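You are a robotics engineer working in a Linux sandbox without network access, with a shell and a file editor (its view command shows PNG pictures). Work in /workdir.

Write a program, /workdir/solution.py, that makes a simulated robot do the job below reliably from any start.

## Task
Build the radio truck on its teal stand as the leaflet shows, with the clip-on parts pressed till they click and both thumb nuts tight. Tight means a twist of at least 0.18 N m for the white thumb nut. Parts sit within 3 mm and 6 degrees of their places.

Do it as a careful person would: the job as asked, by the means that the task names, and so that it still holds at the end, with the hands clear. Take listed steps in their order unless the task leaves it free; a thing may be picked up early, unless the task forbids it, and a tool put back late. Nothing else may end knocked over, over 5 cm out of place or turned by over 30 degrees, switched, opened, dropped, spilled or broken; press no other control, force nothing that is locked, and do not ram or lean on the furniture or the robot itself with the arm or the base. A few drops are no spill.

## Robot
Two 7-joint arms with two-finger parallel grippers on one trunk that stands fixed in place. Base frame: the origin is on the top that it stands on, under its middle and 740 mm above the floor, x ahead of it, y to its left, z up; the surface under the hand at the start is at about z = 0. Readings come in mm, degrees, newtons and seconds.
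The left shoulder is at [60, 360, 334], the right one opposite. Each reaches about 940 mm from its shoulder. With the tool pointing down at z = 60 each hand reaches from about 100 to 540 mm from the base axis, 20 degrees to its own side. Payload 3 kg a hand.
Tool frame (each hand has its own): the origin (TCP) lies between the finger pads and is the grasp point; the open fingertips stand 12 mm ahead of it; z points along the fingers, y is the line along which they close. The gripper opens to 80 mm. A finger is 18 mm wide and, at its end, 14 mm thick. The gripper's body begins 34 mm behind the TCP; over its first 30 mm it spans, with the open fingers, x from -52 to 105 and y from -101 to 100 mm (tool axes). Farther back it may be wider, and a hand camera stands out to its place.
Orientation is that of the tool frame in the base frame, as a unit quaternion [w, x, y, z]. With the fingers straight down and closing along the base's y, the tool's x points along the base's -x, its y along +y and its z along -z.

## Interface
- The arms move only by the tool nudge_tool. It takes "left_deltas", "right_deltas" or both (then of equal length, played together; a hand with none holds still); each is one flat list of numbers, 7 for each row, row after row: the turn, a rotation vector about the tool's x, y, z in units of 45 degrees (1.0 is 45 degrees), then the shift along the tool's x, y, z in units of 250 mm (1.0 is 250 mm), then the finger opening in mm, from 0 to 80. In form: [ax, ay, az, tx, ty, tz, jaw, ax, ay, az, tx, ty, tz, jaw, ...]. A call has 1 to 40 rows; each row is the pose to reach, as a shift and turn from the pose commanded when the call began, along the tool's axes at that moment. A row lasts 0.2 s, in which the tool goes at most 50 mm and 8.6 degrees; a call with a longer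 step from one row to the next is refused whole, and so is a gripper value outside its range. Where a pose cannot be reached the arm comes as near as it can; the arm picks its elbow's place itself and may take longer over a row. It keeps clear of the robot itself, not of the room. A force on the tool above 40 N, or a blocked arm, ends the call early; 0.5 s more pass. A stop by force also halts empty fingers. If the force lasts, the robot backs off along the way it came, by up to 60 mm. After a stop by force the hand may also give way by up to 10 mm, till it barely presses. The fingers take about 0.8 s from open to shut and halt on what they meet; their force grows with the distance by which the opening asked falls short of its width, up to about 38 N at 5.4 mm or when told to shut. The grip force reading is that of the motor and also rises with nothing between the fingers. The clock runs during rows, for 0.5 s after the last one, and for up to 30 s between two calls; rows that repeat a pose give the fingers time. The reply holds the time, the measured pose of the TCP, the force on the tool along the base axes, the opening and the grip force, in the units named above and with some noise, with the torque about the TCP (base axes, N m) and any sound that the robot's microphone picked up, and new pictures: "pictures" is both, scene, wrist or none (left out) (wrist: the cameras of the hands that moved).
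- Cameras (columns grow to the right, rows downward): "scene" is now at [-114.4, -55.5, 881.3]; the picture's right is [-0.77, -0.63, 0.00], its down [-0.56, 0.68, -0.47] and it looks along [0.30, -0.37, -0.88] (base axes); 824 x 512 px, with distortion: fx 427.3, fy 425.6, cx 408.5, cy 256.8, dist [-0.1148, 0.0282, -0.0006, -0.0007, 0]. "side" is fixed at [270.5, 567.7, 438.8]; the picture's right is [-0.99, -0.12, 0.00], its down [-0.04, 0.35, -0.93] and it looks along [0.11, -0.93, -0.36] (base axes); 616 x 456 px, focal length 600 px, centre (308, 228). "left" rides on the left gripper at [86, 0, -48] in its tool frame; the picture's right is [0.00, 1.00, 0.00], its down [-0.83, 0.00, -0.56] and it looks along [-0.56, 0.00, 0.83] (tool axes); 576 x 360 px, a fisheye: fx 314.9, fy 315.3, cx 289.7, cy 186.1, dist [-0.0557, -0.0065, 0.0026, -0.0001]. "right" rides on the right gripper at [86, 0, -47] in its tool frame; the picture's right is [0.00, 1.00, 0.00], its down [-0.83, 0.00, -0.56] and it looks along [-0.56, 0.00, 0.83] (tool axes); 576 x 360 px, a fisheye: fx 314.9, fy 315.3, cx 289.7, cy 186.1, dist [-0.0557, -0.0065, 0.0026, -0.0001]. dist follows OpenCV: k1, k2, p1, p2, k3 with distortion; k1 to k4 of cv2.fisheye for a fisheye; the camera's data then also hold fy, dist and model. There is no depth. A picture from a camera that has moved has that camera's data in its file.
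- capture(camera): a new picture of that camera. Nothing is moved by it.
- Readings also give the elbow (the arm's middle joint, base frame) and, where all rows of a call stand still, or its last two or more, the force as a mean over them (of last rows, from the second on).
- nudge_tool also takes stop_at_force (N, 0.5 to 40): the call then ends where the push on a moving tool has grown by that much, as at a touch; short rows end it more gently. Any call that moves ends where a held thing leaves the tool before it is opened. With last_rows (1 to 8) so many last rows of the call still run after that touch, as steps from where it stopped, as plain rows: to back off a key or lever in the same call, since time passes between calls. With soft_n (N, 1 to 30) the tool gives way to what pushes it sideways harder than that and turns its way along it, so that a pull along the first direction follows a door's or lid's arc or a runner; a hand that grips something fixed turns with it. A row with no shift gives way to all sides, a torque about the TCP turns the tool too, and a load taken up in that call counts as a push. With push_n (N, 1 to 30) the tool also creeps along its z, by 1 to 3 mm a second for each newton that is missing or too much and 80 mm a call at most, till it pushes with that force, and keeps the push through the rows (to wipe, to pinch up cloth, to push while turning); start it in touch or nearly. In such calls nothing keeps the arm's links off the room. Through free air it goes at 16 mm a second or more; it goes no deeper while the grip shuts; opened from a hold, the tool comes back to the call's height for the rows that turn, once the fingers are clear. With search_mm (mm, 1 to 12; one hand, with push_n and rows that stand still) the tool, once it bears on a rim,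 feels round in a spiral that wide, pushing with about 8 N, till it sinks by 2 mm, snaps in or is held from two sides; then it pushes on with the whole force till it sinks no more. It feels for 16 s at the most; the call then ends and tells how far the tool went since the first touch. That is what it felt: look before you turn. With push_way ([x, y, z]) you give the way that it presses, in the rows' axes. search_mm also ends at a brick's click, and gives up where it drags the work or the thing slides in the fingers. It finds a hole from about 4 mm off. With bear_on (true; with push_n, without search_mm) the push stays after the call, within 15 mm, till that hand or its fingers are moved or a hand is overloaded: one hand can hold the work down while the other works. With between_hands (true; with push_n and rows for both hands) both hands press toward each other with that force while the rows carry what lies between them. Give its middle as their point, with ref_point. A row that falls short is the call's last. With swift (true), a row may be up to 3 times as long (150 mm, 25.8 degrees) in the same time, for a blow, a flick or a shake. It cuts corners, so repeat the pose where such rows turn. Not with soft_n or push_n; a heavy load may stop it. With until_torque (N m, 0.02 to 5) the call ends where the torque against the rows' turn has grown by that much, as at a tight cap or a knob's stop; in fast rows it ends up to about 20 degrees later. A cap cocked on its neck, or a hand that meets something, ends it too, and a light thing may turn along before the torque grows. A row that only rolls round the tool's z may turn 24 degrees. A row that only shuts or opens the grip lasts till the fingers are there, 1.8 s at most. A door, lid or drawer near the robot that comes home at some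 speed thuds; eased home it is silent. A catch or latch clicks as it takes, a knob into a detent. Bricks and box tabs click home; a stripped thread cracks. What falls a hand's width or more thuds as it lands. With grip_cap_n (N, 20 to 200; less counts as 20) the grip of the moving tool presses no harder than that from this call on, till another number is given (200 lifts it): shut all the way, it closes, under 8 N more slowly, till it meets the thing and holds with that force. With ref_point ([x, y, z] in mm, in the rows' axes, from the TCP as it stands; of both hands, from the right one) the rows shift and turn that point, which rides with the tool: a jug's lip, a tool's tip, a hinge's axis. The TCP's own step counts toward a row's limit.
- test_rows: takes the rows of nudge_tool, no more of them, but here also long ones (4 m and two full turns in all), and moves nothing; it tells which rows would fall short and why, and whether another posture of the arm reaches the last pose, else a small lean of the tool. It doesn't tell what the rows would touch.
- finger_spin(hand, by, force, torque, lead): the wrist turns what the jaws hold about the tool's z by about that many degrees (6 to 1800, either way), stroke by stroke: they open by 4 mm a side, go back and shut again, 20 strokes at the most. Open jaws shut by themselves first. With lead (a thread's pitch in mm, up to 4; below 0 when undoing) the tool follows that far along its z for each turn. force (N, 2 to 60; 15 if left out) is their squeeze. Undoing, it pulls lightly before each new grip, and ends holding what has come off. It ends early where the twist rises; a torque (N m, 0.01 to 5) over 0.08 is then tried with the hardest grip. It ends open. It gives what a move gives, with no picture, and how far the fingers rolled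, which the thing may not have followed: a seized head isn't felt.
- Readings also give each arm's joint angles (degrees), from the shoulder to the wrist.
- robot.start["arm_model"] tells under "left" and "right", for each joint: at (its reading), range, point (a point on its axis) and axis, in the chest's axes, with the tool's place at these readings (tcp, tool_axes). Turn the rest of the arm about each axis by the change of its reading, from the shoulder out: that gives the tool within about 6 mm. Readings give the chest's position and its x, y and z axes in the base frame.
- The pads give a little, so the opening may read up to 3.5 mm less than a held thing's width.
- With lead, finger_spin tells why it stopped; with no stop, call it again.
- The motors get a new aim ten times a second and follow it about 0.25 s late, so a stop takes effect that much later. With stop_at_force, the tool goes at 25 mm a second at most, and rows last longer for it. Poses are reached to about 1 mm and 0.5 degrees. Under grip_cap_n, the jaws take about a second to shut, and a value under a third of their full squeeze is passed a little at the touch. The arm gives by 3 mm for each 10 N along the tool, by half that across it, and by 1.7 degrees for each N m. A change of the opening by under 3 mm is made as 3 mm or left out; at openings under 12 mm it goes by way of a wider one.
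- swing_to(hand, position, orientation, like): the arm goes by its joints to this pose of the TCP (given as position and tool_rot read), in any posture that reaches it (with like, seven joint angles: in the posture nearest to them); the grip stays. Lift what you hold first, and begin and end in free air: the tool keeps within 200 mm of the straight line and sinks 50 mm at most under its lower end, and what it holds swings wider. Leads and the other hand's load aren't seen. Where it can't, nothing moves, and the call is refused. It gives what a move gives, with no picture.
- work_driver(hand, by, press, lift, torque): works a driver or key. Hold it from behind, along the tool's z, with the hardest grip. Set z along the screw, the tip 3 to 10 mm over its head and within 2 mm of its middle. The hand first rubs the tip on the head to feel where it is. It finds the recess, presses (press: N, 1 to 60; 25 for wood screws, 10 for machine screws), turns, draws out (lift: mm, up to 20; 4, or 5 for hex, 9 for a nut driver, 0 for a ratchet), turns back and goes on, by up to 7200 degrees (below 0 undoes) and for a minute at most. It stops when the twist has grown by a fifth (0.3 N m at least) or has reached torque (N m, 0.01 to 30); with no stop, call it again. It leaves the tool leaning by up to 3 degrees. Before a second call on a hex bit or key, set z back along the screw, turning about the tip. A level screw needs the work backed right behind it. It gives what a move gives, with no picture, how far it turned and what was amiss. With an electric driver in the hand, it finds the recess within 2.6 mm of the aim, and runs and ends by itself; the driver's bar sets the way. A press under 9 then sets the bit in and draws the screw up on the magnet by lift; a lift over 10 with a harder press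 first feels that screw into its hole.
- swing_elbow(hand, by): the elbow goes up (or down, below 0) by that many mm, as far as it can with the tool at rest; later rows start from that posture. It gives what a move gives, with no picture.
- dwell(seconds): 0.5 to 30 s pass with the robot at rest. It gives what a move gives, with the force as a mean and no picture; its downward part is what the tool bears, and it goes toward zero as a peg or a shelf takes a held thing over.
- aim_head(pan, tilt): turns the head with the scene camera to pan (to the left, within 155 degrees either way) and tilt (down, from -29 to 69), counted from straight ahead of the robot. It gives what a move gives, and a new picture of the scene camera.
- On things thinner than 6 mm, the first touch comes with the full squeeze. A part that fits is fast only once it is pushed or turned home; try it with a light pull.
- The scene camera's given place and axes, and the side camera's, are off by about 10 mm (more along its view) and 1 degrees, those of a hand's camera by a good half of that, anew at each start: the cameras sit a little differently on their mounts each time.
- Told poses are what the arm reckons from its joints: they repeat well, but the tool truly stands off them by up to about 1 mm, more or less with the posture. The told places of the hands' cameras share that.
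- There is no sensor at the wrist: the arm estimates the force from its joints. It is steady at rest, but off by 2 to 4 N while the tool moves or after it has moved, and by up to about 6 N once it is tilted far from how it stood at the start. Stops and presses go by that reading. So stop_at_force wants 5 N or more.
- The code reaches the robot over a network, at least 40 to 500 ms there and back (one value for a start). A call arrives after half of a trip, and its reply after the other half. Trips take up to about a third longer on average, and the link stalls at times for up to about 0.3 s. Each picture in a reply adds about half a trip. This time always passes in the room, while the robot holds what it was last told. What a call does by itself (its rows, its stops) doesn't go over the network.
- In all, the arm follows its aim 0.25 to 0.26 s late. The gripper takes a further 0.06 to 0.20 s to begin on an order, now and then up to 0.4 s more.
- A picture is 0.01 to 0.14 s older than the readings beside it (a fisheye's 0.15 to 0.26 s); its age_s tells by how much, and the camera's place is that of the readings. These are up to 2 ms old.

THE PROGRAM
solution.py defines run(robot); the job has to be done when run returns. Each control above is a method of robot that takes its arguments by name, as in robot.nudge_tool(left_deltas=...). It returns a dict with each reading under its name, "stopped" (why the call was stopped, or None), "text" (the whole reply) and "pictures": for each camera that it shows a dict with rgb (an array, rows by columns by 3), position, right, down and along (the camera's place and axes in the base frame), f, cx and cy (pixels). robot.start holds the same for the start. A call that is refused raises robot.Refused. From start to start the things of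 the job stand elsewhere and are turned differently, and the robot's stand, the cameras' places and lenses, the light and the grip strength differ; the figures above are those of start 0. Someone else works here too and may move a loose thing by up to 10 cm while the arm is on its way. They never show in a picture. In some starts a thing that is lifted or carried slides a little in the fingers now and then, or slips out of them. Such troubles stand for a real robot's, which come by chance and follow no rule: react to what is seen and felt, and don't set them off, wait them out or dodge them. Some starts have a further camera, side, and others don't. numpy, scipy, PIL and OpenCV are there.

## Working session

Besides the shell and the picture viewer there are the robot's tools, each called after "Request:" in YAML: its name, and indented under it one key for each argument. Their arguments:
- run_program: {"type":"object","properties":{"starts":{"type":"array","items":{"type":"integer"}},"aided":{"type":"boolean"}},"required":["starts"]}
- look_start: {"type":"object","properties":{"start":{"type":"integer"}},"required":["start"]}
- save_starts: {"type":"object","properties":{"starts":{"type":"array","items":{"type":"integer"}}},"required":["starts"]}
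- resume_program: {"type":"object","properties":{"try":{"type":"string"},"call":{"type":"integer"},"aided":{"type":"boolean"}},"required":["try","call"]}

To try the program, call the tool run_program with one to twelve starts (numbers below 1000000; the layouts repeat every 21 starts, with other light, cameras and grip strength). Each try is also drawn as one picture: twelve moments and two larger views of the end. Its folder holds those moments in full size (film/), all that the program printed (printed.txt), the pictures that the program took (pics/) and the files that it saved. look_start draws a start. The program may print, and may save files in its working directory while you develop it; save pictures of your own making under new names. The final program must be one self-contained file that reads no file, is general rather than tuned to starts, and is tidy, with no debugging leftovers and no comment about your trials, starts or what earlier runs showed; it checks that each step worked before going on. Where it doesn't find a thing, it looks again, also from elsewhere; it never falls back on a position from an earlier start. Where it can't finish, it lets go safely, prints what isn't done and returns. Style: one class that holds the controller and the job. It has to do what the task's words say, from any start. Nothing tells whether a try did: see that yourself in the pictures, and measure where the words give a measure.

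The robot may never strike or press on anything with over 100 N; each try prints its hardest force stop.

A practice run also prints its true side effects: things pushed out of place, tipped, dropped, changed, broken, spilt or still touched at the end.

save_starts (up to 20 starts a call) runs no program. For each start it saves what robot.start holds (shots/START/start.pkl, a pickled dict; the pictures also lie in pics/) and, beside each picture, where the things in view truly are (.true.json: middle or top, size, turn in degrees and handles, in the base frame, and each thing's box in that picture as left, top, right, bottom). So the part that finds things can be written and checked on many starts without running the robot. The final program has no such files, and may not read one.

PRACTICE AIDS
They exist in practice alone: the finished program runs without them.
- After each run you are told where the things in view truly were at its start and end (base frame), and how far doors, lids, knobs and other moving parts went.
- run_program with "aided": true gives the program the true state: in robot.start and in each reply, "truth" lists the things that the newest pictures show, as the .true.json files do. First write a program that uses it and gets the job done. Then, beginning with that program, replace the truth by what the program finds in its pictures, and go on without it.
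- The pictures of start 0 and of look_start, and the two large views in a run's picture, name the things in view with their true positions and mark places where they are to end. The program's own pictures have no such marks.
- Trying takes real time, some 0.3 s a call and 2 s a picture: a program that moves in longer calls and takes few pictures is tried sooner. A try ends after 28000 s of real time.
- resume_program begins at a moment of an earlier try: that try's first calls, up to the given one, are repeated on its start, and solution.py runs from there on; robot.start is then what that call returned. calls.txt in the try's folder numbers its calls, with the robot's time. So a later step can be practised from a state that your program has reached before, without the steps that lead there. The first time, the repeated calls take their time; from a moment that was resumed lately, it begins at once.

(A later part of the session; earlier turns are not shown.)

View /workdir/m1.png

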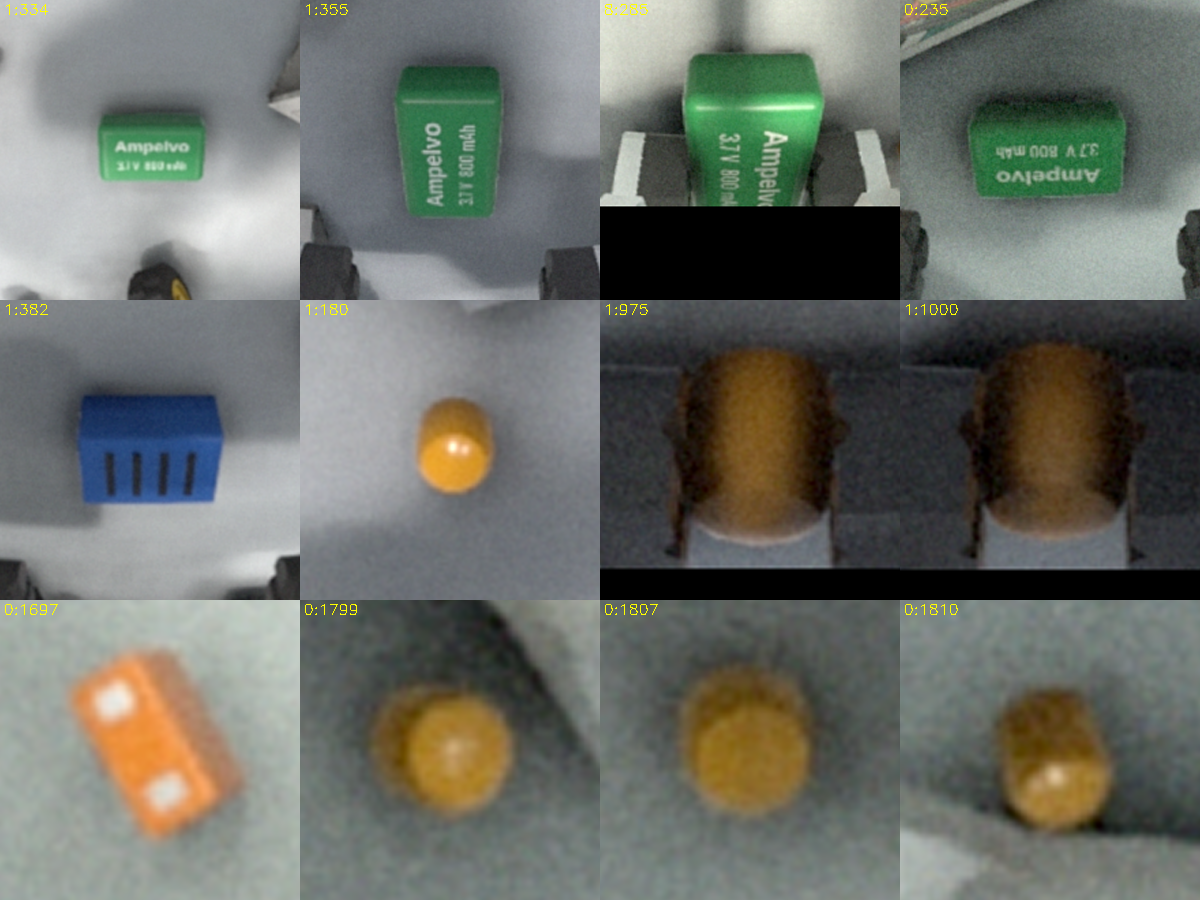

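```bash
cd /workdir; wc -l src/*.py; cat build.sh
```

```text
   176 src/10_geo.py
   162 src/20_parts.py
   299 src/30_vision.py
   303 src/35_detect.py
   125 src/40_kin.py
   151 src/45_grip.py
   389 src/50_robot.py
   150 src/55_find.py
   174 src/60_plan.py
    90 src/70_handle.py
   208 src/75_seat.py
   120 src/80_job.py
  2347 total
#!/bin/bash
cat /workdir/src/[0-9]*.py > /workdir/dev/sol.py
```

```bash
cd /workdir; cat src/10_geo.py src/20_parts.py
```

```text
"""Builds the radio truck on its stand. Lengths are in mm, angles in degrees, forces in N."""
from types import SimpleNamespace as Record

import cv2
import numpy as np
from numpy.linalg import inv, norm
from scipy.optimize import least_squares
from scipy.sparse.csgraph import dijkstra
from scipy.spatial import ConvexHull, cKDTree
from scipy.spatial.distance import cdist
from scipy.spatial.transform import Rotation


# ---------------------------------------------------------------- frames and solids

def shift(x=0.0, y=0.0, z=0.0):
    frame = np.eye(4)
    frame[:3, 3] = x, y, z
    return frame


def twist(vector):
    """The frame for a shift and a rotation vector."""
    frame = shift(*vector[:3])
    frame[:3, :3] = cv2.Rodrigues(np.radians(np.array(vector[3:6], float)))[0]
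    return frame


def untwist(frame):
    return np.r_[frame[:3, 3], Rotation.from_matrix(frame[:3, :3]).as_rotvec(degrees=True)]


def turn(axis, angle):
    return twist([0, 0, 0] + [angle * (name == axis) for name in "xyz"])


def moved(frame, step):
    """The frame after a shift and a turn about its own origin, both along the base axes."""
    result = twist(step) @ shift(*-frame[:3, 3]) @ frame
    result[:3, 3] += frame[:3, 3]
    return result


def apply(frame, points):
    return np.asarray(points, float) @ frame[:3, :3].T + frame[:3, 3]


def unit(vectors):
    return vectors / (norm(vectors, axis=-1, keepdims=True) + 1e-12)


def apart(one, other):
    """Distance and angle between two frames."""
    step = untwist(inv(one) @ other)
    return norm(step[:3]), norm(step[3:])


def spiral(radius):
    """Level shifts that wind outward to the radius and end in the middle."""
    shares = np.r_[np.arange(1, 25) / 24, 0]
    return [shift(*radius * share ** 0.7 * np.array([np.cos(19 * share), np.sin(19 * share)])) for share in shares]


def box(x0, x1, y0, y1, z0, z1, colour):
    return np.array([[x, y, z] for x in (x0, x1) for y in (y0, y1) for z in (z0, z1)], float), colour


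def slab(outline, y0, y1, colour):
    return np.array([[x, y, z] for x, z in outline for y in (y0, y1)], float), colour


def rod(start, end, radius, colour, end_radius=None):
    start, end = np.array(start, float), np.array(end, float)
    along = unit(end - start)
    across = unit(np.cross(along, [1, 0, 0] if abs(along[0]) < 0.9 else [0, 1, 0]))
    sides = 16 if radius < 8 else 28
    angles = (np.arange(sides) + 0.5) * 2 * np.pi / sides
    ring = np.outer(np.cos(angles), across) + np.outer(np.sin(angles), np.cross(along, across))
    ring *= 1 + 3.3 / sides ** 2
    return np.vstack([start + radius * ring, end + (end_radius or radius) * ring]), colour


def peg(x, y, z0, z1, radius, colour, end_radius=None):
    return rod((x, y, z0), (x, y, z1), radius, colour, end_radius)


def disc(y0, y1, z, radius, colour, end_radius=None):
    return rod((0, y0, z), (0, y1, z), radius, colour, end_radius)


def thinned_points(points, spacing):
    return points[np.unique((points / spacing).round(), axis=0, return_index=True)[1]]


def make_hull(solids):
    """The face planes of a union of convex solids, and a ball round them."""
    faces = [ConvexHull(corners).equations for corners, _ in solids]
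    planes = [each[np.unique(each.round(4) + 0.0, axis=0, return_index=True)[1]] for each in faces]
    corners = np.vstack([corners for corners, _ in solids])
    middle = (corners.min(0) + corners.max(0)) / 2
    return Record(planes=np.vstack(planes), first=np.cumsum([0] + [len(each) for each in planes[:-1]]), corners=corners,
                  colours=np.array([colour for _, colour in solids]), middle=middle,
                  radius=norm(corners - middle, axis=1).max())


def make_shape(solids, spacing=1.5):
    """A hull with points along its outer edges and points over its skin."""
    shape, edges, skin = make_hull(solids), [], []
    for index, (corners, _) in enumerate(solids):
        hull = ConvexHull(corners)
        faces = hull.equations
        for face, neighbours in enumerate(hull.neighbors):
            a, b, c = corners[hull.simplices[face]]
            count = int(max(norm(b - a), norm(c - a), norm(c - b)) / 2.0) + 1
            u, v = np.nonzero(np.add.outer(np.arange(count + 1), np.arange(count + 1)) <= count)
            skin.append(a + np.outer(u / count, b - a) + np.outer(v / count, c - a))
            for opposite, other in enumerate(neighbours):
                if other > face and faces[face, :3] @ faces[other, :3] < 0.9999:
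                    start, end = corners[np.delete(hull.simplices[face], opposite)]
                    count = max(1, round(norm(end - start) / spacing))
                    rest = np.r_[unit(end - start), faces[face, :3], faces[other, :3], index]
                    points = start + np.outer((np.arange(count) + 0.5) / count, end - start)
                    edges.append(np.c_[points, np.tile(rest, (count, 1))])
    edges, skin = np.vstack(edges), np.vstack(skin[::-1])
    points, left, right, owner = edges[:, :3], edges[:, 6:9], edges[:, 9:12], edges[:, 12].astype(int)
    inside = depths(shape, points)
    inside[np.arange(len(points)), owner] = 1
    keep = inside.min(1) > -0.05
    alike = shape.colours[owner][:, None] == shape.colours
    for one, other in ((left, right), (right, left)):
        flush = ((depths(shape, points + 0.3 * other - 0.1 * one) < 0) & alike).any(1)
        keep &= ~(flush & (depths(shape, points + 0.3 * other + 0.2 * one).min(1) > 0))
    shape.edges, shape.tangents, shape.left, shape.right = points[keep], edges[keep, 3:6], left[keep], right[keep]
    shape.sharp = (shape.left * shape.right).sum(1) < 0.85
    skin = thinned_points(skin, 2.5)
    shape.skin = skin[depths(shape, skin).min(1) > -0.5]
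    return shape


def depths(shape, points):
    """For each point and solid, how far the point is outside (below 0: inside)."""
    return np.maximum.reduceat(points @ shape.planes[:, :3].T + shape.planes[:, 3], shape.first, axis=1)


def cast(shape, origins, ways):
    """For each ray and solid, how far along the ray it enters and leaves."""
    slope = (ways @ shape.planes[:, :3].T).astype(np.float32)
    slope[abs(slope) < 1e-7] = 1e-7
    reach = -(np.atleast_2d(origins) @ shape.planes[:, :3].T + shape.planes[:, 3]).astype(np.float32) / slope
    return (np.maximum.reduceat(np.where(slope < 0, reach, -1e9), shape.first, axis=1),
            np.minimum.reduceat(np.where(slope > 0, reach, 1e9), shape.first, axis=1))


def hidden(shape, frame, points, eye):
    """Which points the shape, standing at the frame, hides from the eye."""
    points, eye = apply(inv(frame), points), apply(inv(frame), eye)
    ways = unit(eye - points)
    near = np.flatnonzero(norm(np.cross(shape.middle - eye, ways), axis=1) < shape.radius)
    result = np.zeros(len(points), bool)
    if len(near):
        enter, leave = cast(shape, points[near], ways[near])
        before = enter < norm(eye - points[near], axis=1)[:, None]
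        result[near] = ((leave - np.maximum(enter, 0) > 0.4) & before).any(1)
    return result


def outline(shape, frame, eye, most=700):
    """Points and directions (base frame) of the edges that the shape shows to the eye."""
    ways = apply(inv(frame), eye) - shape.edges
    left, right = (ways * shape.left).sum(1) > 0, (ways * shape.right).sum(1) > 0
    shown = np.flatnonzero((left ^ right) | (left & right & shape.sharp))
    shown = shown[np.unique(np.linspace(0, len(shown) - 1, most).astype(int))]
    points = apply(frame, shape.edges[shown])
    free = ~hidden(shape, frame, points, eye)
    return points[free], shape.tangents[shown[free]] @ frame[:3, :3].T


# ---------------------------------------------------------------- the kit (x to the truck's front, z up)

BOTH = (-1, 1)


def stud(x, y, z):
    return peg(x, y, z, z + 3.6, 2.9, "stud")


def hoop(x, y, z0, z1, radius, colour):
    """Two legs and a top bar with rounded corners."""
    solids = [rod((x, 4 - y, z1), (x, y - 4, z1), radius, colour)]
    for s in BOTH:
        solids += [peg(x, s * y, z0, z1 - 4, radius, colour),
                   rod((x, s * (y + 0.2), z1 - 4.8), (x, s * (y - 4.8), z1 + 0.2), radius, colour)]
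    return solids


def sockets(y):
    return [peg(0, s * y, -0.1, 1, 3.1, "hole") for s in BOTH]


def stand_solids():
    return ([box(-59.7, 59.7, -39.8, 39.8, 0, 5.6, "teal"), box(-41.7, 41.7, -18.8, 18.8, 5.6, 33, "teal"),
             peg(-25, 0, 33, 39.8, 4.9, "metal"), peg(25, 0, 33, 39.8, 2.9, "metal")]
            + [peg(s * 53, t * 33, 5.6, 6.6, 2.7, "metal") for s in BOTH for t in BOTH])


def chassis_solids():
    solids = [box(-117.9, 117.9, -25.9, 25.9, 0, 8, "grey"), peg(-25, 0, -0.1, 8.1, 5.3, "hole"),
              peg(25, 0, -0.1, 8.1, 3.3, "hole")]
    for s in BOTH:
        solids += [peg(s * 90, 0, 8, 64.5, 2.9, "metal"), stud(-57.6, s * 7, 8), stud(37, s * 9, 8),
                   box(-60, 60, s * 23.1, s * 25.9, 8, 12, "grey"), box(-36, 16.5, s * 14.3, s * 17, 8, 13, "grey"),
                   box(s * 23.8 - 9.7, s * 26.3 - 9.7, -17, 17, 8, 13, "grey")]
        for t in BOTH:
            solids += [stud(s * 110, t * 12, 8)]
            solids += [box(s * 72 + u * 3.4, s * 72 + u * 12, t * 23.1, t * 25.9, 8, 27.8, "grey") for u in BOTH]
    return solids


def body_solids():
    solids = [box(-115.6, 113.4, -27.7, 27.7, 5, 13.8, "red"), box(-30.8, 32.8, -23.6, 23.6, 13.8, 15.5, "black"),
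              box(41, 113.4, -27.7, 27.7, 13.8, 31, "red"), peg(-90, 0, 0, 13.9, 3.6, "hole"),
              peg(90, 0, 0, 31.1, 3.6, "hole")]
    for s in BOTH:
        solids += [stud(-48, s * 12, 13.8), stud(-9.6, s * 9, 15.5), stud(53.2, s * 16, 31)]
    return solids


def axle_solids(geared):
    solids = [disc(-27, 27, 0, 3, "metal")] + [disc(14.4, 19.2, 0, 8.5, "orange")] * geared
    for s in BOTH:
        solids += [disc(s * 35, s * 51.2, 0, 27.6, "black"), disc(s * 32.1, s * 35, 0, 23.9, "black", 27.6),
                   disc(s * 51.2, s * 54, 0, 27.6, "black", 23.9), disc(s * 31.8, s * 54.3, 0, 16.9, "yellow"),
                   disc(s * 26.8, s * 32, 0, 3.2, "yellow", 9.2)]
    return solids


SOLIDS = {
    "stand": stand_solids(),
    "chassis": chassis_solids(),
    "motor": [box(-8.8, 8.8, -13, 13, 0, 4.8, "metal"), disc(-7.8, 11.6, 11.2, 8.4, "metal"),
              disc(-12.8, -7.8, 11.2, 8.4, "blue"), disc(12.4, 19.6, 11.2, 5.4, "brass")],
    "battery": [box(-22.6, 22.6, -13.1, 13.1, 0.4, 16.2, "green")],
    "receiver": [box(-10.8, 10.8, -15.8, 15.8, 0, 16, "blue")]
                + [box(-7.2, 7.2, y - 1.1, y + 1.1, 15, 16.2, "hole") for y in (-9, -3, 3, 9)] + sockets(9),
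    "geared axle": axle_solids(True),
    "plain axle": axle_solids(False),
    "bumper": [box(-8, 8, -26, 26, 0, 12, "black"), box(-16.3, -8, -28.8, 28.8, 0, 12.6, "black")]
              + [box(-16.7, -15, s * 15.7, s * 26.3, 2.5, 9, "red") for s in BOTH] + sockets(12),
    "bull bar": [box(-8, 8, -25.9, 25.9, 0, 8, "metal"), box(8, 16.8, -28.6, 28.6, 0, 12.5, "metal")]
                + hoop(12.8, 17.1, 12.5, 35.3, 2.5, "metal") + sockets(12),
    "body": body_solids(),
    "spare wheel": [peg(0, 0, 3, 15, 26.8, "black"), peg(0, 0, 0, 3, 24, "black", 26.8),
                    peg(0, 0, 15, 17.9, 26.8, "black", 24), peg(0, 0, -0.1, 18.1, 16.4, "yellow"),
                    peg(0, 0, -0.2, 18.2, 3.6, "hole")],
    "nut": [peg(0, 0, 0, 13.6, 12.9, "white"), peg(0, 0, -0.1, 13.7, 4.9, "brass"), peg(0, 0, -0.2, 13.8, 3.1, "hole")],
    "roll bar": [box(-8.8, 8.8, -26.8, 26.8, 0, 7.9, "black")] + hoop(0, 22, 7.9, 55, 3.3, "black") + sockets(12),
    "seat": [box(-12.9, 12.9, -16.9, 16.9, 0, 11.6, "yellow"),
             slab([(-12.5, 11.6), (-5, 11.6), (-8.8, 32), (-14.9, 32)], -16.6, 16.6, "yellow")] + sockets(9),
    "exhaust": [peg(0, 0, 0, 26.4, 7, "metal"), peg(0, 0, 26.4, 28.8, 7, "metal", 4.1), peg(0, 0, 28.8, 41.9, 4.1, "metal"),
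                peg(0, 0, -0.1, 1, 3.1, "hole")],
    "aerial": [peg(0, 0, 0, 17.4, 6.9, "orange"), peg(0, 0, 17.4, 82.6, 1.3, "orange"), peg(0, 0, 82.6, 91.2, 2.9, "orange")],
    "cab": [slab([(-34.7, 0), (34.7, 0), (34.7, 22.5), (23.2, 48.3), (-34.7, 48.3)], -26.8, 26.8, "red")]
           + [stud(0, s * 15.8, 48.3) for s in BOTH],
    "beacon": [peg(0, 0, 0, 12, 7.3, "amber"), peg(0, 0, 12, 15.4, 7.3, "amber", 6)],
}


def spins(axis, count):
    return np.array([turn(axis, 360 * index / count) for index in range(count)])


def flipped(frames, flip):
    return np.concatenate([frames, frames @ flip])


SYMMETRIES = dict.fromkeys(SOLIDS, spins("z", 1))
SYMMETRIES.update(dict.fromkeys(("battery", "receiver", "roll bar"), spins("z", 2)))
SYMMETRIES.update(dict.fromkeys(("exhaust", "aerial", "beacon"), spins("z", 24)))
SYMMETRIES.update({kind: flipped(spins("z", 24), shift(z=height) @ turn("y", 180))
                   for kind, height in (("spare wheel", 17.9), ("nut", 13.6))})
SYMMETRIES.update({"geared axle": spins("y", 24), "plain axle": flipped(spins("y", 24), turn("z", 180))})


def hand_solids(opening):
    """The fingers, the gripper's body and its camera in the tool frame."""
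    solids = []
    for s in BOTH:
        y0, y1 = s * opening / 2, s * (opening / 2 + 14)
        knuckle = box(-11, 11, y0 + s * 2, y1 + s * 12, -36, -22, "")[0]
        solids += [box(-9, 9, y0, y1, -6, 12, "finger"), (np.vstack([box(-9, 9, y0, y1, -6, -5, "")[0], knuckle]), "finger")]
    return solids + [slab([(-19, -33), (19, -33), (32, -62), (32, -110), (-32, -110), (-32, -62)], -103, 103, "palm"),
                     box(-53, -28, -16, 16, -83, -41, "palm"), peg(0, 0, -260, -100, 52, "palm"),
                     slab([(71, -64), (92, -44), (113, -65), (92, -85)], -17, 17, "camera"),
                     rod((28, 0, -93), (78, 0, -71), 9, "camera")]


# The edges of a finger's dark pad that the hand's camera sees, in the tool frame with the fingers shut.
PAD_EDGES = np.array([[(8.8, 9.5, -3), (8.8, 9.5, 9)], [(7.3, 9.05, -4.3), (-3, 8.75, -4.4)], [(8.8, 2.3, 10.7), (8.8, 8.3, 10.7)]])


def mount_solids(foot=89):
    """The fixed parts of the robot: the feet of the arms, of this radius, and the head's mast with its clamp."""
    solids = [box(-80, 105, -34, 34, 70, 115, ""), peg(10, 0, 0, 70, 48, ""), box(0, 85, -27, 27, 0, 12, ""),
              rod((-30, 0, 100), (-170, 0, 860), 40, ""),
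              peg(-140, 0, 820, 980, 90, "")]
    for s in BOTH:
        solids += [peg(60, s * 360, 0, 155, foot, ""), peg(60, s * 360, 0, 35, foot + 14, ""),
                   peg(60, s * 360, 140, 290, 62, ""), slab([(-100, 0), (60, 0), (60, 140), (-100, 70)], s * 265, s * 455, "")]
    return solids


def backdrop_solids(feet, back):
    """Leaflets that lean back from their feet (x, and the span in y), with their props, and the wall at x = back."""
    return ([slab([(x, 0), (x + 165, 268), (x + 400, 268), (x + 400, 0)], y0, y1, "") for x, y0, y1 in feet]
            + [box(back, back + 900, -2000, 2000, 0, 2000, "")])


# In the leaflet's order: each part, what it goes on, and where on that.
STEPS = (("chassis", "stand", (0, 0, 34)), ("motor", "chassis", (-57.6, 0, 8)), ("battery", "chassis", (-9.7, 0, 8)),
         ("receiver", "chassis", (37, 0, 8)), ("geared axle", "chassis", (-72, 0, 19)), ("plain axle", "chassis", (72, 0, 19)),
         ("bumper", "chassis", (-110, 0, 8)), ("bull bar", "chassis", (110, 0, 8)), ("body", "chassis", (0, 0, 22.6)),
         ("spare wheel", "body", (-90, 0, 13.8)), ("nut", "chassis", (-90, 0, 54.3)), ("nut", "chassis", (90, 0, 53.6)),
         ("roll bar", "body", (-48, 0, 14.2)), ("seat", "body", (-9.6, 0, 17)), ("exhaust", "body", (53.2, -16, 31.3)),
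         ("aerial", "body", (53.2, 16, 31.3)), ("cab", "body", (1, 0, 13.8)), ("beacon", "cab", (0, -15.8, 48.5)),
         ("beacon", "cab", (0, 15.8, 48.5)))
CLIPPED = ("motor", "receiver", "bumper", "bull bar", "roll bar", "seat", "exhaust", "aerial", "cab", "beacon")
# How high a part stands over its seat while it rests on top of the studs.
STUD = 3.7
# The pitch of the posts' thread, and how far above its seat a nut begins on it.
PITCH, THREAD = 1.0, 6.0
# How far above its seat a part first meets what it goes on; studs stand 4 mm high.
ENTRIES = {"chassis": 7, "battery": 6, "geared axle": 12, "plain axle": 12, "body": 37, "spare wheel": 28, "nut": 11}
# Parts that hide their seat from the hand's camera.
HIDING = ("chassis", "body", "spare wheel", "nut", "cab")
# Parts far out on the chassis, which tips off its stand unless its other end is held down while they are pressed.
OUTBOARD = ("motor", "bumper", "bull bar")
# Parts that would fall off if they were let go before they click.
OVERHANGING = ("bull bar",)
```

```bash
cd /workdir; cat src/30_vision.py
```

```text
# ---------------------------------------------------------------- pictures

def grey_of(rgb):
    """The colour that the grey table has in a picture."""
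    pixels = rgb[::4, ::4].reshape(-1, 3) + np.float32(1)
    shares = pixels / pixels.mean(1, keepdims=True)
    plain = np.ptp(shares, axis=1) <= max(0.45, np.percentile(np.ptp(shares, axis=1), 20))
    return np.median(shares[plain], 0) * np.median(pixels[plain])


def make_view(picture, correction):
    """A picture with its lens and its camera's frame, as told and as corrected."""
    told = shift(*picture["position"])
    u, _, v = np.linalg.svd(np.array([picture["right"], picture["down"], picture["along"]], float).T)
    told[:3, :3] = u @ v
    rgb = np.asarray(picture["rgb"])
    smooth = cv2.GaussianBlur(rgb.astype(np.float32), (0, 0), 0.6)
    return Record(rgb=rgb, smooth=smooth, grey=grey_of(rgb), told=told, frame=told @ correction, blockers=[], fields={},
                  focal=np.array([picture["f"], picture.get("fy", picture["f"])]),
                  centre=np.array([picture["cx"], picture["cy"]]), bend=np.array(picture["dist"], float))


def bent(view, angle):
    k, square = view.bend, angle * angle
    return 1 + square * (k[0] + square * (k[1] + square * (k[2] + square * k[3])))


def project(view, points):
    """Pixels of points in a hand camera's fisheye picture."""
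    local = (points - view.frame[:3, 3]) @ view.frame[:3, :3]
    radius = np.hypot(local[..., 0], local[..., 1]) + 1e-9
    angle = np.minimum(np.arctan2(radius, local[..., 2]), 1.45)
    return local[..., :2] * (angle * bent(view, angle) / radius)[..., None] * view.focal + view.centre


def rays(view, pixels):
    flat = (np.asarray(pixels, float) - view.centre) / view.focal
    radius = norm(flat, axis=-1) + 1e-9
    angle = radius
    for _ in range(10):
        angle = radius / bent(view, angle)
    local = np.concatenate([flat * (np.sin(angle) / radius)[..., None], np.cos(angle)[..., None]], -1)
    return local @ view.frame[:3, :3].T


def on_level(view, pixels, height):
    ways = rays(view, pixels)
    return view.frame[:3, 3] + ways * ((height - view.frame[2, 3]) / ways[..., 2:])


def in_picture(view, pixels, margin=3):
    height, width = view.rgb.shape[:2]
    x, y = abs(pixels[..., 0] - width / 2), abs(pixels[..., 1] - height / 2)
    return (x < width / 2 - margin) & (y < height / 2 - margin) & (x * x + y * y < (0.545 * width - margin) ** 2)


def sample(image, pixels):
    pixels = np.asarray(pixels, np.float32)
    flat = pixels.reshape(-1, pixels.shape[-2], 2)
    values = cv2.remap(image, flat[..., 0], flat[..., 1], cv2.INTER_LINEAR, borderMode=cv2.BORDER_REPLICATE)
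    return values.reshape(pixels.shape[:-1] + image.shape[2:])


def seen_edges(view, shape, frame, others=(), most=700):
    """The shape's edges that this picture shows past the fingers and the other (shape, frame) pairs."""
    eye = view.frame[:3, 3]
    points, tangents = outline(shape, frame, eye, most)
    keep = np.flatnonzero(in_picture(view, project(view, points), 5))
    for other, place in list(view.blockers) + list(others):
        keep = keep[~hidden(other, place, points[keep], eye)]
    return points[keep], tangents[keep]


def find_edges(view, points, tangents, reach):
    """For each edge point: pixels to the picture's nearest edge, how sure that is, and pixels per mm of motion."""
    pixels = project(view, points)
    along = unit(project(view, points + 0.1 * tangents) - pixels)
    across = along[:, ::-1] * [-1, 1]
    gain = np.stack([((project(view, points + 0.05 * way) - pixels) * across).sum(1) / 0.05 for way in np.eye(3)], 1)
    steps = np.arange(-reach - 1, reach + 1.01, 0.5)
    line = pixels[:, None] + across[:, None] * steps[:, None]
    profile = sum(sample(view.smooth, line + k * along[:, None]) for k in (-1.2, 0, 1.2)) / 3
    slope = norm(profile[:, 2:] - profile[:, :-2], axis=2)
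    middle = slope[:, 1:-1]
    merit = np.sqrt(middle) * (middle >= slope[:, :-2]) * (middle >= slope[:, 2:]) * np.exp(-(steps[2:-2] / reach) ** 2)
    best, rows = merit.argmax(1) + 1, np.arange(len(points))
    before, peak, after = slope[rows, best - 1], slope[rows, best], slope[rows, best + 1]
    offset = steps[best + 1] + 0.25 * (before - after) / np.minimum(before - 2 * peak + after, -1e-6)
    found = (merit.max(1) > 0) & in_picture(view, pixels, reach + 2)
    return np.where(found, offset, 0), found * peak ** 2 / (peak ** 2 + 49), gain


def robust_step(slopes, offsets, weights, stiffness, pull, reach):
    """Least-squares step that discounts stray edges and is held back by a prior."""
    step = np.zeros(slopes.shape[1])
    for _ in range(6):
        weight = weights / (1 + ((offsets - slopes @ step) / max(0.5, reach / 4)) ** 2) ** 2
        step = np.linalg.solve(slopes.T @ (slopes * weight[:, None]) + stiffness,
                               slopes.T @ (weight * offsets) + stiffness @ pull)
    return step


def fit(views, members, frame, spread, axes=np.eye(3), others=(), reaches=(5, 3, 2, 2, 1.5)):
    """Moves a rigid group of (shape, offset) members till its edges lie on the pictures' edges.

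    spread says how far the frame may be off, in shifts along and turns about the given axes."""
    basis = np.kron(np.eye(2), axes)
    stiffness = 3 * basis @ np.diag(np.array(spread, float) ** -2) @ basis.T
    start, edges = frame, []
    for index, reach in enumerate(reaches):
        if index % 2 == 0:
            edges = []
            for view in views:
                for shape, offset in members:
                    rest = [(s, frame @ o) for s, o in members if o is not offset] + list(others)
                    points, tangents = seen_edges(view, shape, frame @ offset, rest)
                    if len(points):
                        edges.append((view, apply(inv(frame), points), tangents @ frame[:3, :3]))
        if not edges:
            return frame
        rows = []
        for view, points, tangents in edges:
            points = apply(frame, points)
            zoom = np.clip(230 / norm(points.mean(0) - view.frame[:3, 3]), 1, max(1, reach / 2))
            offsets, weights, gain = find_edges(view, points, tangents @ frame[:3, :3].T, round(2 * reach * zoom) / 2)
            rows.append(np.c_[gain, np.radians(np.cross(points - frame[:3, 3], gain)), offsets, weights])
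        rows = np.vstack(rows)
        pull = np.r_[start[:3, 3] - frame[:3, 3], untwist(start @ inv(frame))[3:]]
        frame = moved(frame, robust_step(rows[:, :6], rows[:, 6], rows[:, 7], stiffness, pull, reach))
    return frame


def edge_field(image, floor=1.5):
    """Per pixel, how surely a thin edge passes, as a vector at twice the angle of its normal."""
    dx, dy = cv2.Sobel(image, cv2.CV_32F, 1, 0, scale=1 / 8), cv2.Sobel(image, cv2.CV_32F, 0, 1, scale=1 / 8)
    mix = np.full((1, 3), 1 / 3, np.float32)
    xx, yy, xy = (cv2.GaussianBlur(cv2.transform(a * b, mix), (0, 0), 0.7) for a, b in ((dx, dx), (dy, dy), (dx, dy)))
    vectors = cv2.merge([xx - yy, 2 * xy])
    energy = cv2.magnitude(xx - yy, 2 * xy) + 1e-6
    slope = np.sqrt(energy)
    ridge = np.maximum(slope - 0.8 * cv2.GaussianBlur(slope, (0, 0), 3), 0) ** 2
    noise = max(0.5, floor * float(np.median(slope[::3, ::3]))) ** 2
    return vectors * (ridge / (ridge + noise) / energy)[..., None]


def field_of(view, blur=0.0):
    if blur not in view.fields:
        view.fields[blur] = cv2.GaussianBlur(field_of(view), (0, 0), blur) if blur else edge_field(view.smooth)
    return view.fields[blur]


def edge_support(view, points, tangents, blur=0.0, shifts=np.zeros((1, 3))):
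    """For each shift and edge point, how well the picture bears that edge out (-1 to 1)."""
    along = unit(project(view, points + 0.1 * tangents) - project(view, points))
    wanted = np.c_[along[:, 1] ** 2 - along[:, 0] ** 2, -2 * along[:, 0] * along[:, 1]].astype(np.float32)
    pixels = project(view, points + shifts[:, None])
    return np.einsum("spk,pk->sp", sample(field_of(view, blur), pixels), wanted) * in_picture(view, pixels)


def support(views, shape, frame, others=(), slack=0):
    """The share of the shape's visible edges that the pictures bear out within the slack, and how many points that rests on."""
    shifts = slack * np.vstack([np.zeros(3), np.eye(3), -np.eye(3)])[:7 if slack else 1]
    values = [edge_support(view, *edges, shifts=shifts).max(0) for view in views
              for edges in [seen_edges(view, shape, frame, others, 400)] if len(edges[0])]
    return (float(np.concatenate(values).mean()), sum(map(len, values))) if values else (0.0, 0)


def search(views, shape, frame, span, turns, others=(), step=1.5):
    """The best fitting frame among level shifts within the span and the given turns about the shape's middle."""
    line = np.arange(-span, span + 0.01, step)
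    shifts = np.array([[x, y, 0] for x in line for y in line])
    middle = shift(*apply(frame, shape.middle))
    best = -np.inf, frame
    for angles in turns:
        place = middle @ twist(np.r_[0, 0, 0, angles]) @ inv(middle) @ frame
        total = np.zeros(len(shifts))
        for view in views:
            points, tangents = seen_edges(view, shape, place, others, 220)
            if len(points):
                blur = round(0.9 * step * view.focal[0] / norm(middle[:3, 3] - view.frame[:3, 3])) / 2
                total += edge_support(view, points, tangents, blur, shifts).sum(1) / (len(points) + 20)
        if total.max() > best[0]:
            best = total.max(), shift(*shifts[total.argmax()]) @ place
    return best[1]


def imprint(view, shape, frame):
    """The edges that the picture shows on a held shape, as points and directions in the tool's frame."""
    field, eye = field_of(view), view.frame[:3, 3]
    pixels = np.argwhere(norm(field, axis=2) > 0.7)[::2, ::-1]
    pixels = pixels[in_picture(view, pixels, 4)]
    enter, leave = cast(shape, apply(inv(frame), eye), rays(view, pixels) @ frame[:3, :3])
    depth = np.where(enter < leave + 4, enter, np.inf).min(1)
    pixels, depth = pixels[np.isfinite(depth)], depth[np.isfinite(depth), None]
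    angles = np.arctan2(*field[pixels[:, 1], pixels[:, 0]].T[::-1]) / 2
    points, further = (eye + depth * rays(view, pixels + step * np.c_[-np.sin(angles), np.cos(angles)]) for step in (0, 1))
    keep = np.flatnonzero(~np.any([hidden(*blocker, points, eye) for blocker in view.blockers], 0))
    keep = keep[::len(keep) // 300 + 1]
    return apply(inv(view.tool), points[keep]), unit(further - points)[keep] @ view.tool[:3, :3]


def best_slide(view, marks, middle, angles, step, count, blur):
    """Of the slides and turns between the pads round the middle one, the likeliest for these marks, and how well it fits."""
    slides = middle[:3, 3] + step * np.mgrid[-count:count + 1, :1, -count:count + 1].reshape(3, -1).T
    moves = slides @ view.tool[:3, :3].T
    doubts = norm(moves[:, :2], axis=1) / 30 + np.maximum(moves[:, 2] / 15, -moves[:, 2] / 100)
    found = []
    for angle in untwist(middle)[4] + angles:
        frame = view.tool @ turn("y", angle)
        scores = edge_support(view, apply(frame, marks[0]), marks[1] @ frame[:3, :3].T, blur, moves).mean(1)
        scores *= np.maximum(1 - doubts - abs(angle) / 90, 0)
        found.append((shift(*slides[scores.argmax()]) @ turn("y", angle), scores.max()))
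    return max(found, key=lambda each: each[1])


def track(view, marks):
    """How a held thing with this imprint has slid in the tool's frame, and how well the picture bears that out."""
    still = best_slide(view, marks, np.eye(4), np.arange(-1, 1.1, 0.5), 0.25, 2, 0)[1]
    rough = best_slide(view, marks, np.eye(4), np.arange(-24, 25, 3), 1, 11, 1.5)[0]
    slide, score = best_slide(view, marks, rough, np.arange(-3, 3.1, 0.75), 0.3, 4, 0)
    return (slide, score) if score > max(0.2, still + 0.1) else (np.eye(4), still)


def teal_blob(rgb):
    """The pixels of the largest teal patch."""
    hue, colourful, bright = cv2.split(cv2.cvtColor(np.ascontiguousarray(rgb), cv2.COLOR_RGB2HSV))
    mask = ((abs(hue.astype(int) - 90) < 12) & (colourful > 85) & (bright > 20)).astype(np.uint8)
    count, labels, stats, _ = cv2.connectedComponentsWithStats(cv2.morphologyEx(mask, cv2.MORPH_OPEN, np.ones((3, 3))))
    return np.argwhere(labels == 1 + stats[1:, 4].argmax())[:, ::-1] if count > 1 else np.zeros((0, 2))


def head_ray(picture, pixel):
    lens = np.array([[picture["f"], 0, picture["cx"]], [0, picture.get("fy", picture["f"]), picture["cy"]], [0, 0, 1]])
    flat = cv2.undistortPoints(np.array([[pixel]], float), lens, np.array(picture.get("dist", [0] * 5), float))
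    return np.r_[flat.ravel(), 1] @ np.array([picture["right"], picture["down"], picture["along"]])


def rough_mount(views, stand):
    """The camera's correction and the stand's frame that match the stand's teal outline in the pictures."""
    ways = np.array([[np.cos(angle), np.sin(angle)] for angle in np.arange(16) * np.pi / 8])
    blobs = [teal_blob(view.rgb) for view in views]
    extents = [(blob @ ways.T).max(0) for blob in blobs]
    middle = np.median([on_level(view, blob.mean(0), 12) for view, blob in zip(views, blobs)], 0)

    def misfit(values):
        corners = apply(shift(*values[6:8]) @ turn("z", values[8]), stand.corners[:16])
        for view in views:
            view.frame = view.told @ twist(values)
        misses = [(project(view, corners) @ ways.T).max(0) - extent for view, extent in zip(views, extents)]
        return np.concatenate(misses + [values[:3] / 8, values[3:6]])

    best = min((least_squares(misfit, np.r_[np.zeros(6), middle[:2], yaw], loss="soft_l1") for yaw in (-150, -90, -30)),
               key=lambda result: result.cost).x
    return twist(best), shift(*best[6:8]) @ turn("z", best[8])


def pad_edges(view):
    """Points and directions (base frame) along the edges of both finger pads."""
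    ends = PAD_EDGES + [0, view.opening / 2, 0]
    starts, stops = apply(view.tool, np.vstack([ends, ends * [1, -1, 1]])).transpose(1, 0, 2)
    return np.linspace(starts, stops, 10).reshape(-1, 3), np.tile(unit(stops - starts), (10, 1))


def match_pads(views, correction):
    """The camera's correction, shifted across its view so that the finger pads fall on their edges in the pictures."""
    shifts, scores = np.mgrid[-7:7.1:0.5, -7:7.1:0.5, 0:1].reshape(3, -1).T, 0
    for view in views:
        view.frame = view.told @ correction
        scores += edge_support(view, *pad_edges(view), 1.0, -shifts @ view.frame[:3, :3].T).sum(1)
    return correction @ shift(*shifts[scores.argmax()])


def fit_mount(views, shape, frame, correction, reaches, pads=True):
    """Refines the camera's correction and an upright shape's frame together, on the edges of the shape and the pads."""
    stiffness = 3 * np.diag(np.array([6, 6, 6, 1, 1, 1, 20, 20, 0.5, 10.0]) ** -2)
    for reach in reaches:
        rows = []
        for view in views:
            view.frame = view.told @ correction
            for (points, tangents), free in [(seen_edges(view, shape, frame), 1)] + [(pad_edges(view), 0)] * pads:
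                offsets, weights, gain = find_edges(view, points, tangents, reach)
                axes, turning = view.frame[:3, :3], np.radians(np.cross(points - view.frame[:3, 3], gain))
                yawing = np.radians(np.cross(points - frame[:3, 3], gain))[:, 2]
                rows.append(np.c_[-gain @ axes, -turning @ axes, free * gain, free * yawing, offsets, weights * (3 - 2 * free)])
        rows, pull = np.vstack(rows), np.r_[-untwist(correction), 0, 0, -frame[2, 3], 0]
        step = robust_step(rows[:, :10], rows[:, 10], rows[:, 11], stiffness, pull, reach)
        correction, frame = correction @ twist(step), moved(frame, np.r_[step[6:9], 0, 0, step[9]])
    for view in views:
        view.frame = view.told @ correction
    return correction, frame


def find_mount(views, shape):
    """The camera's correction and the stand's frame, from pictures that show the stand."""
    correction, frame = rough_mount(views, shape)
    correction, frame = fit_mount(views, shape, frame, correction, (6, 4, 3), pads=False)
    frame = max((frame, frame @ turn("z", 180)), key=lambda each: support(views, shape, each)[0])
    return fit_mount(views, shape, frame, match_pads(views, correction), (6, 5, 4, 3, 2, 2, 2, 1.5))
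```

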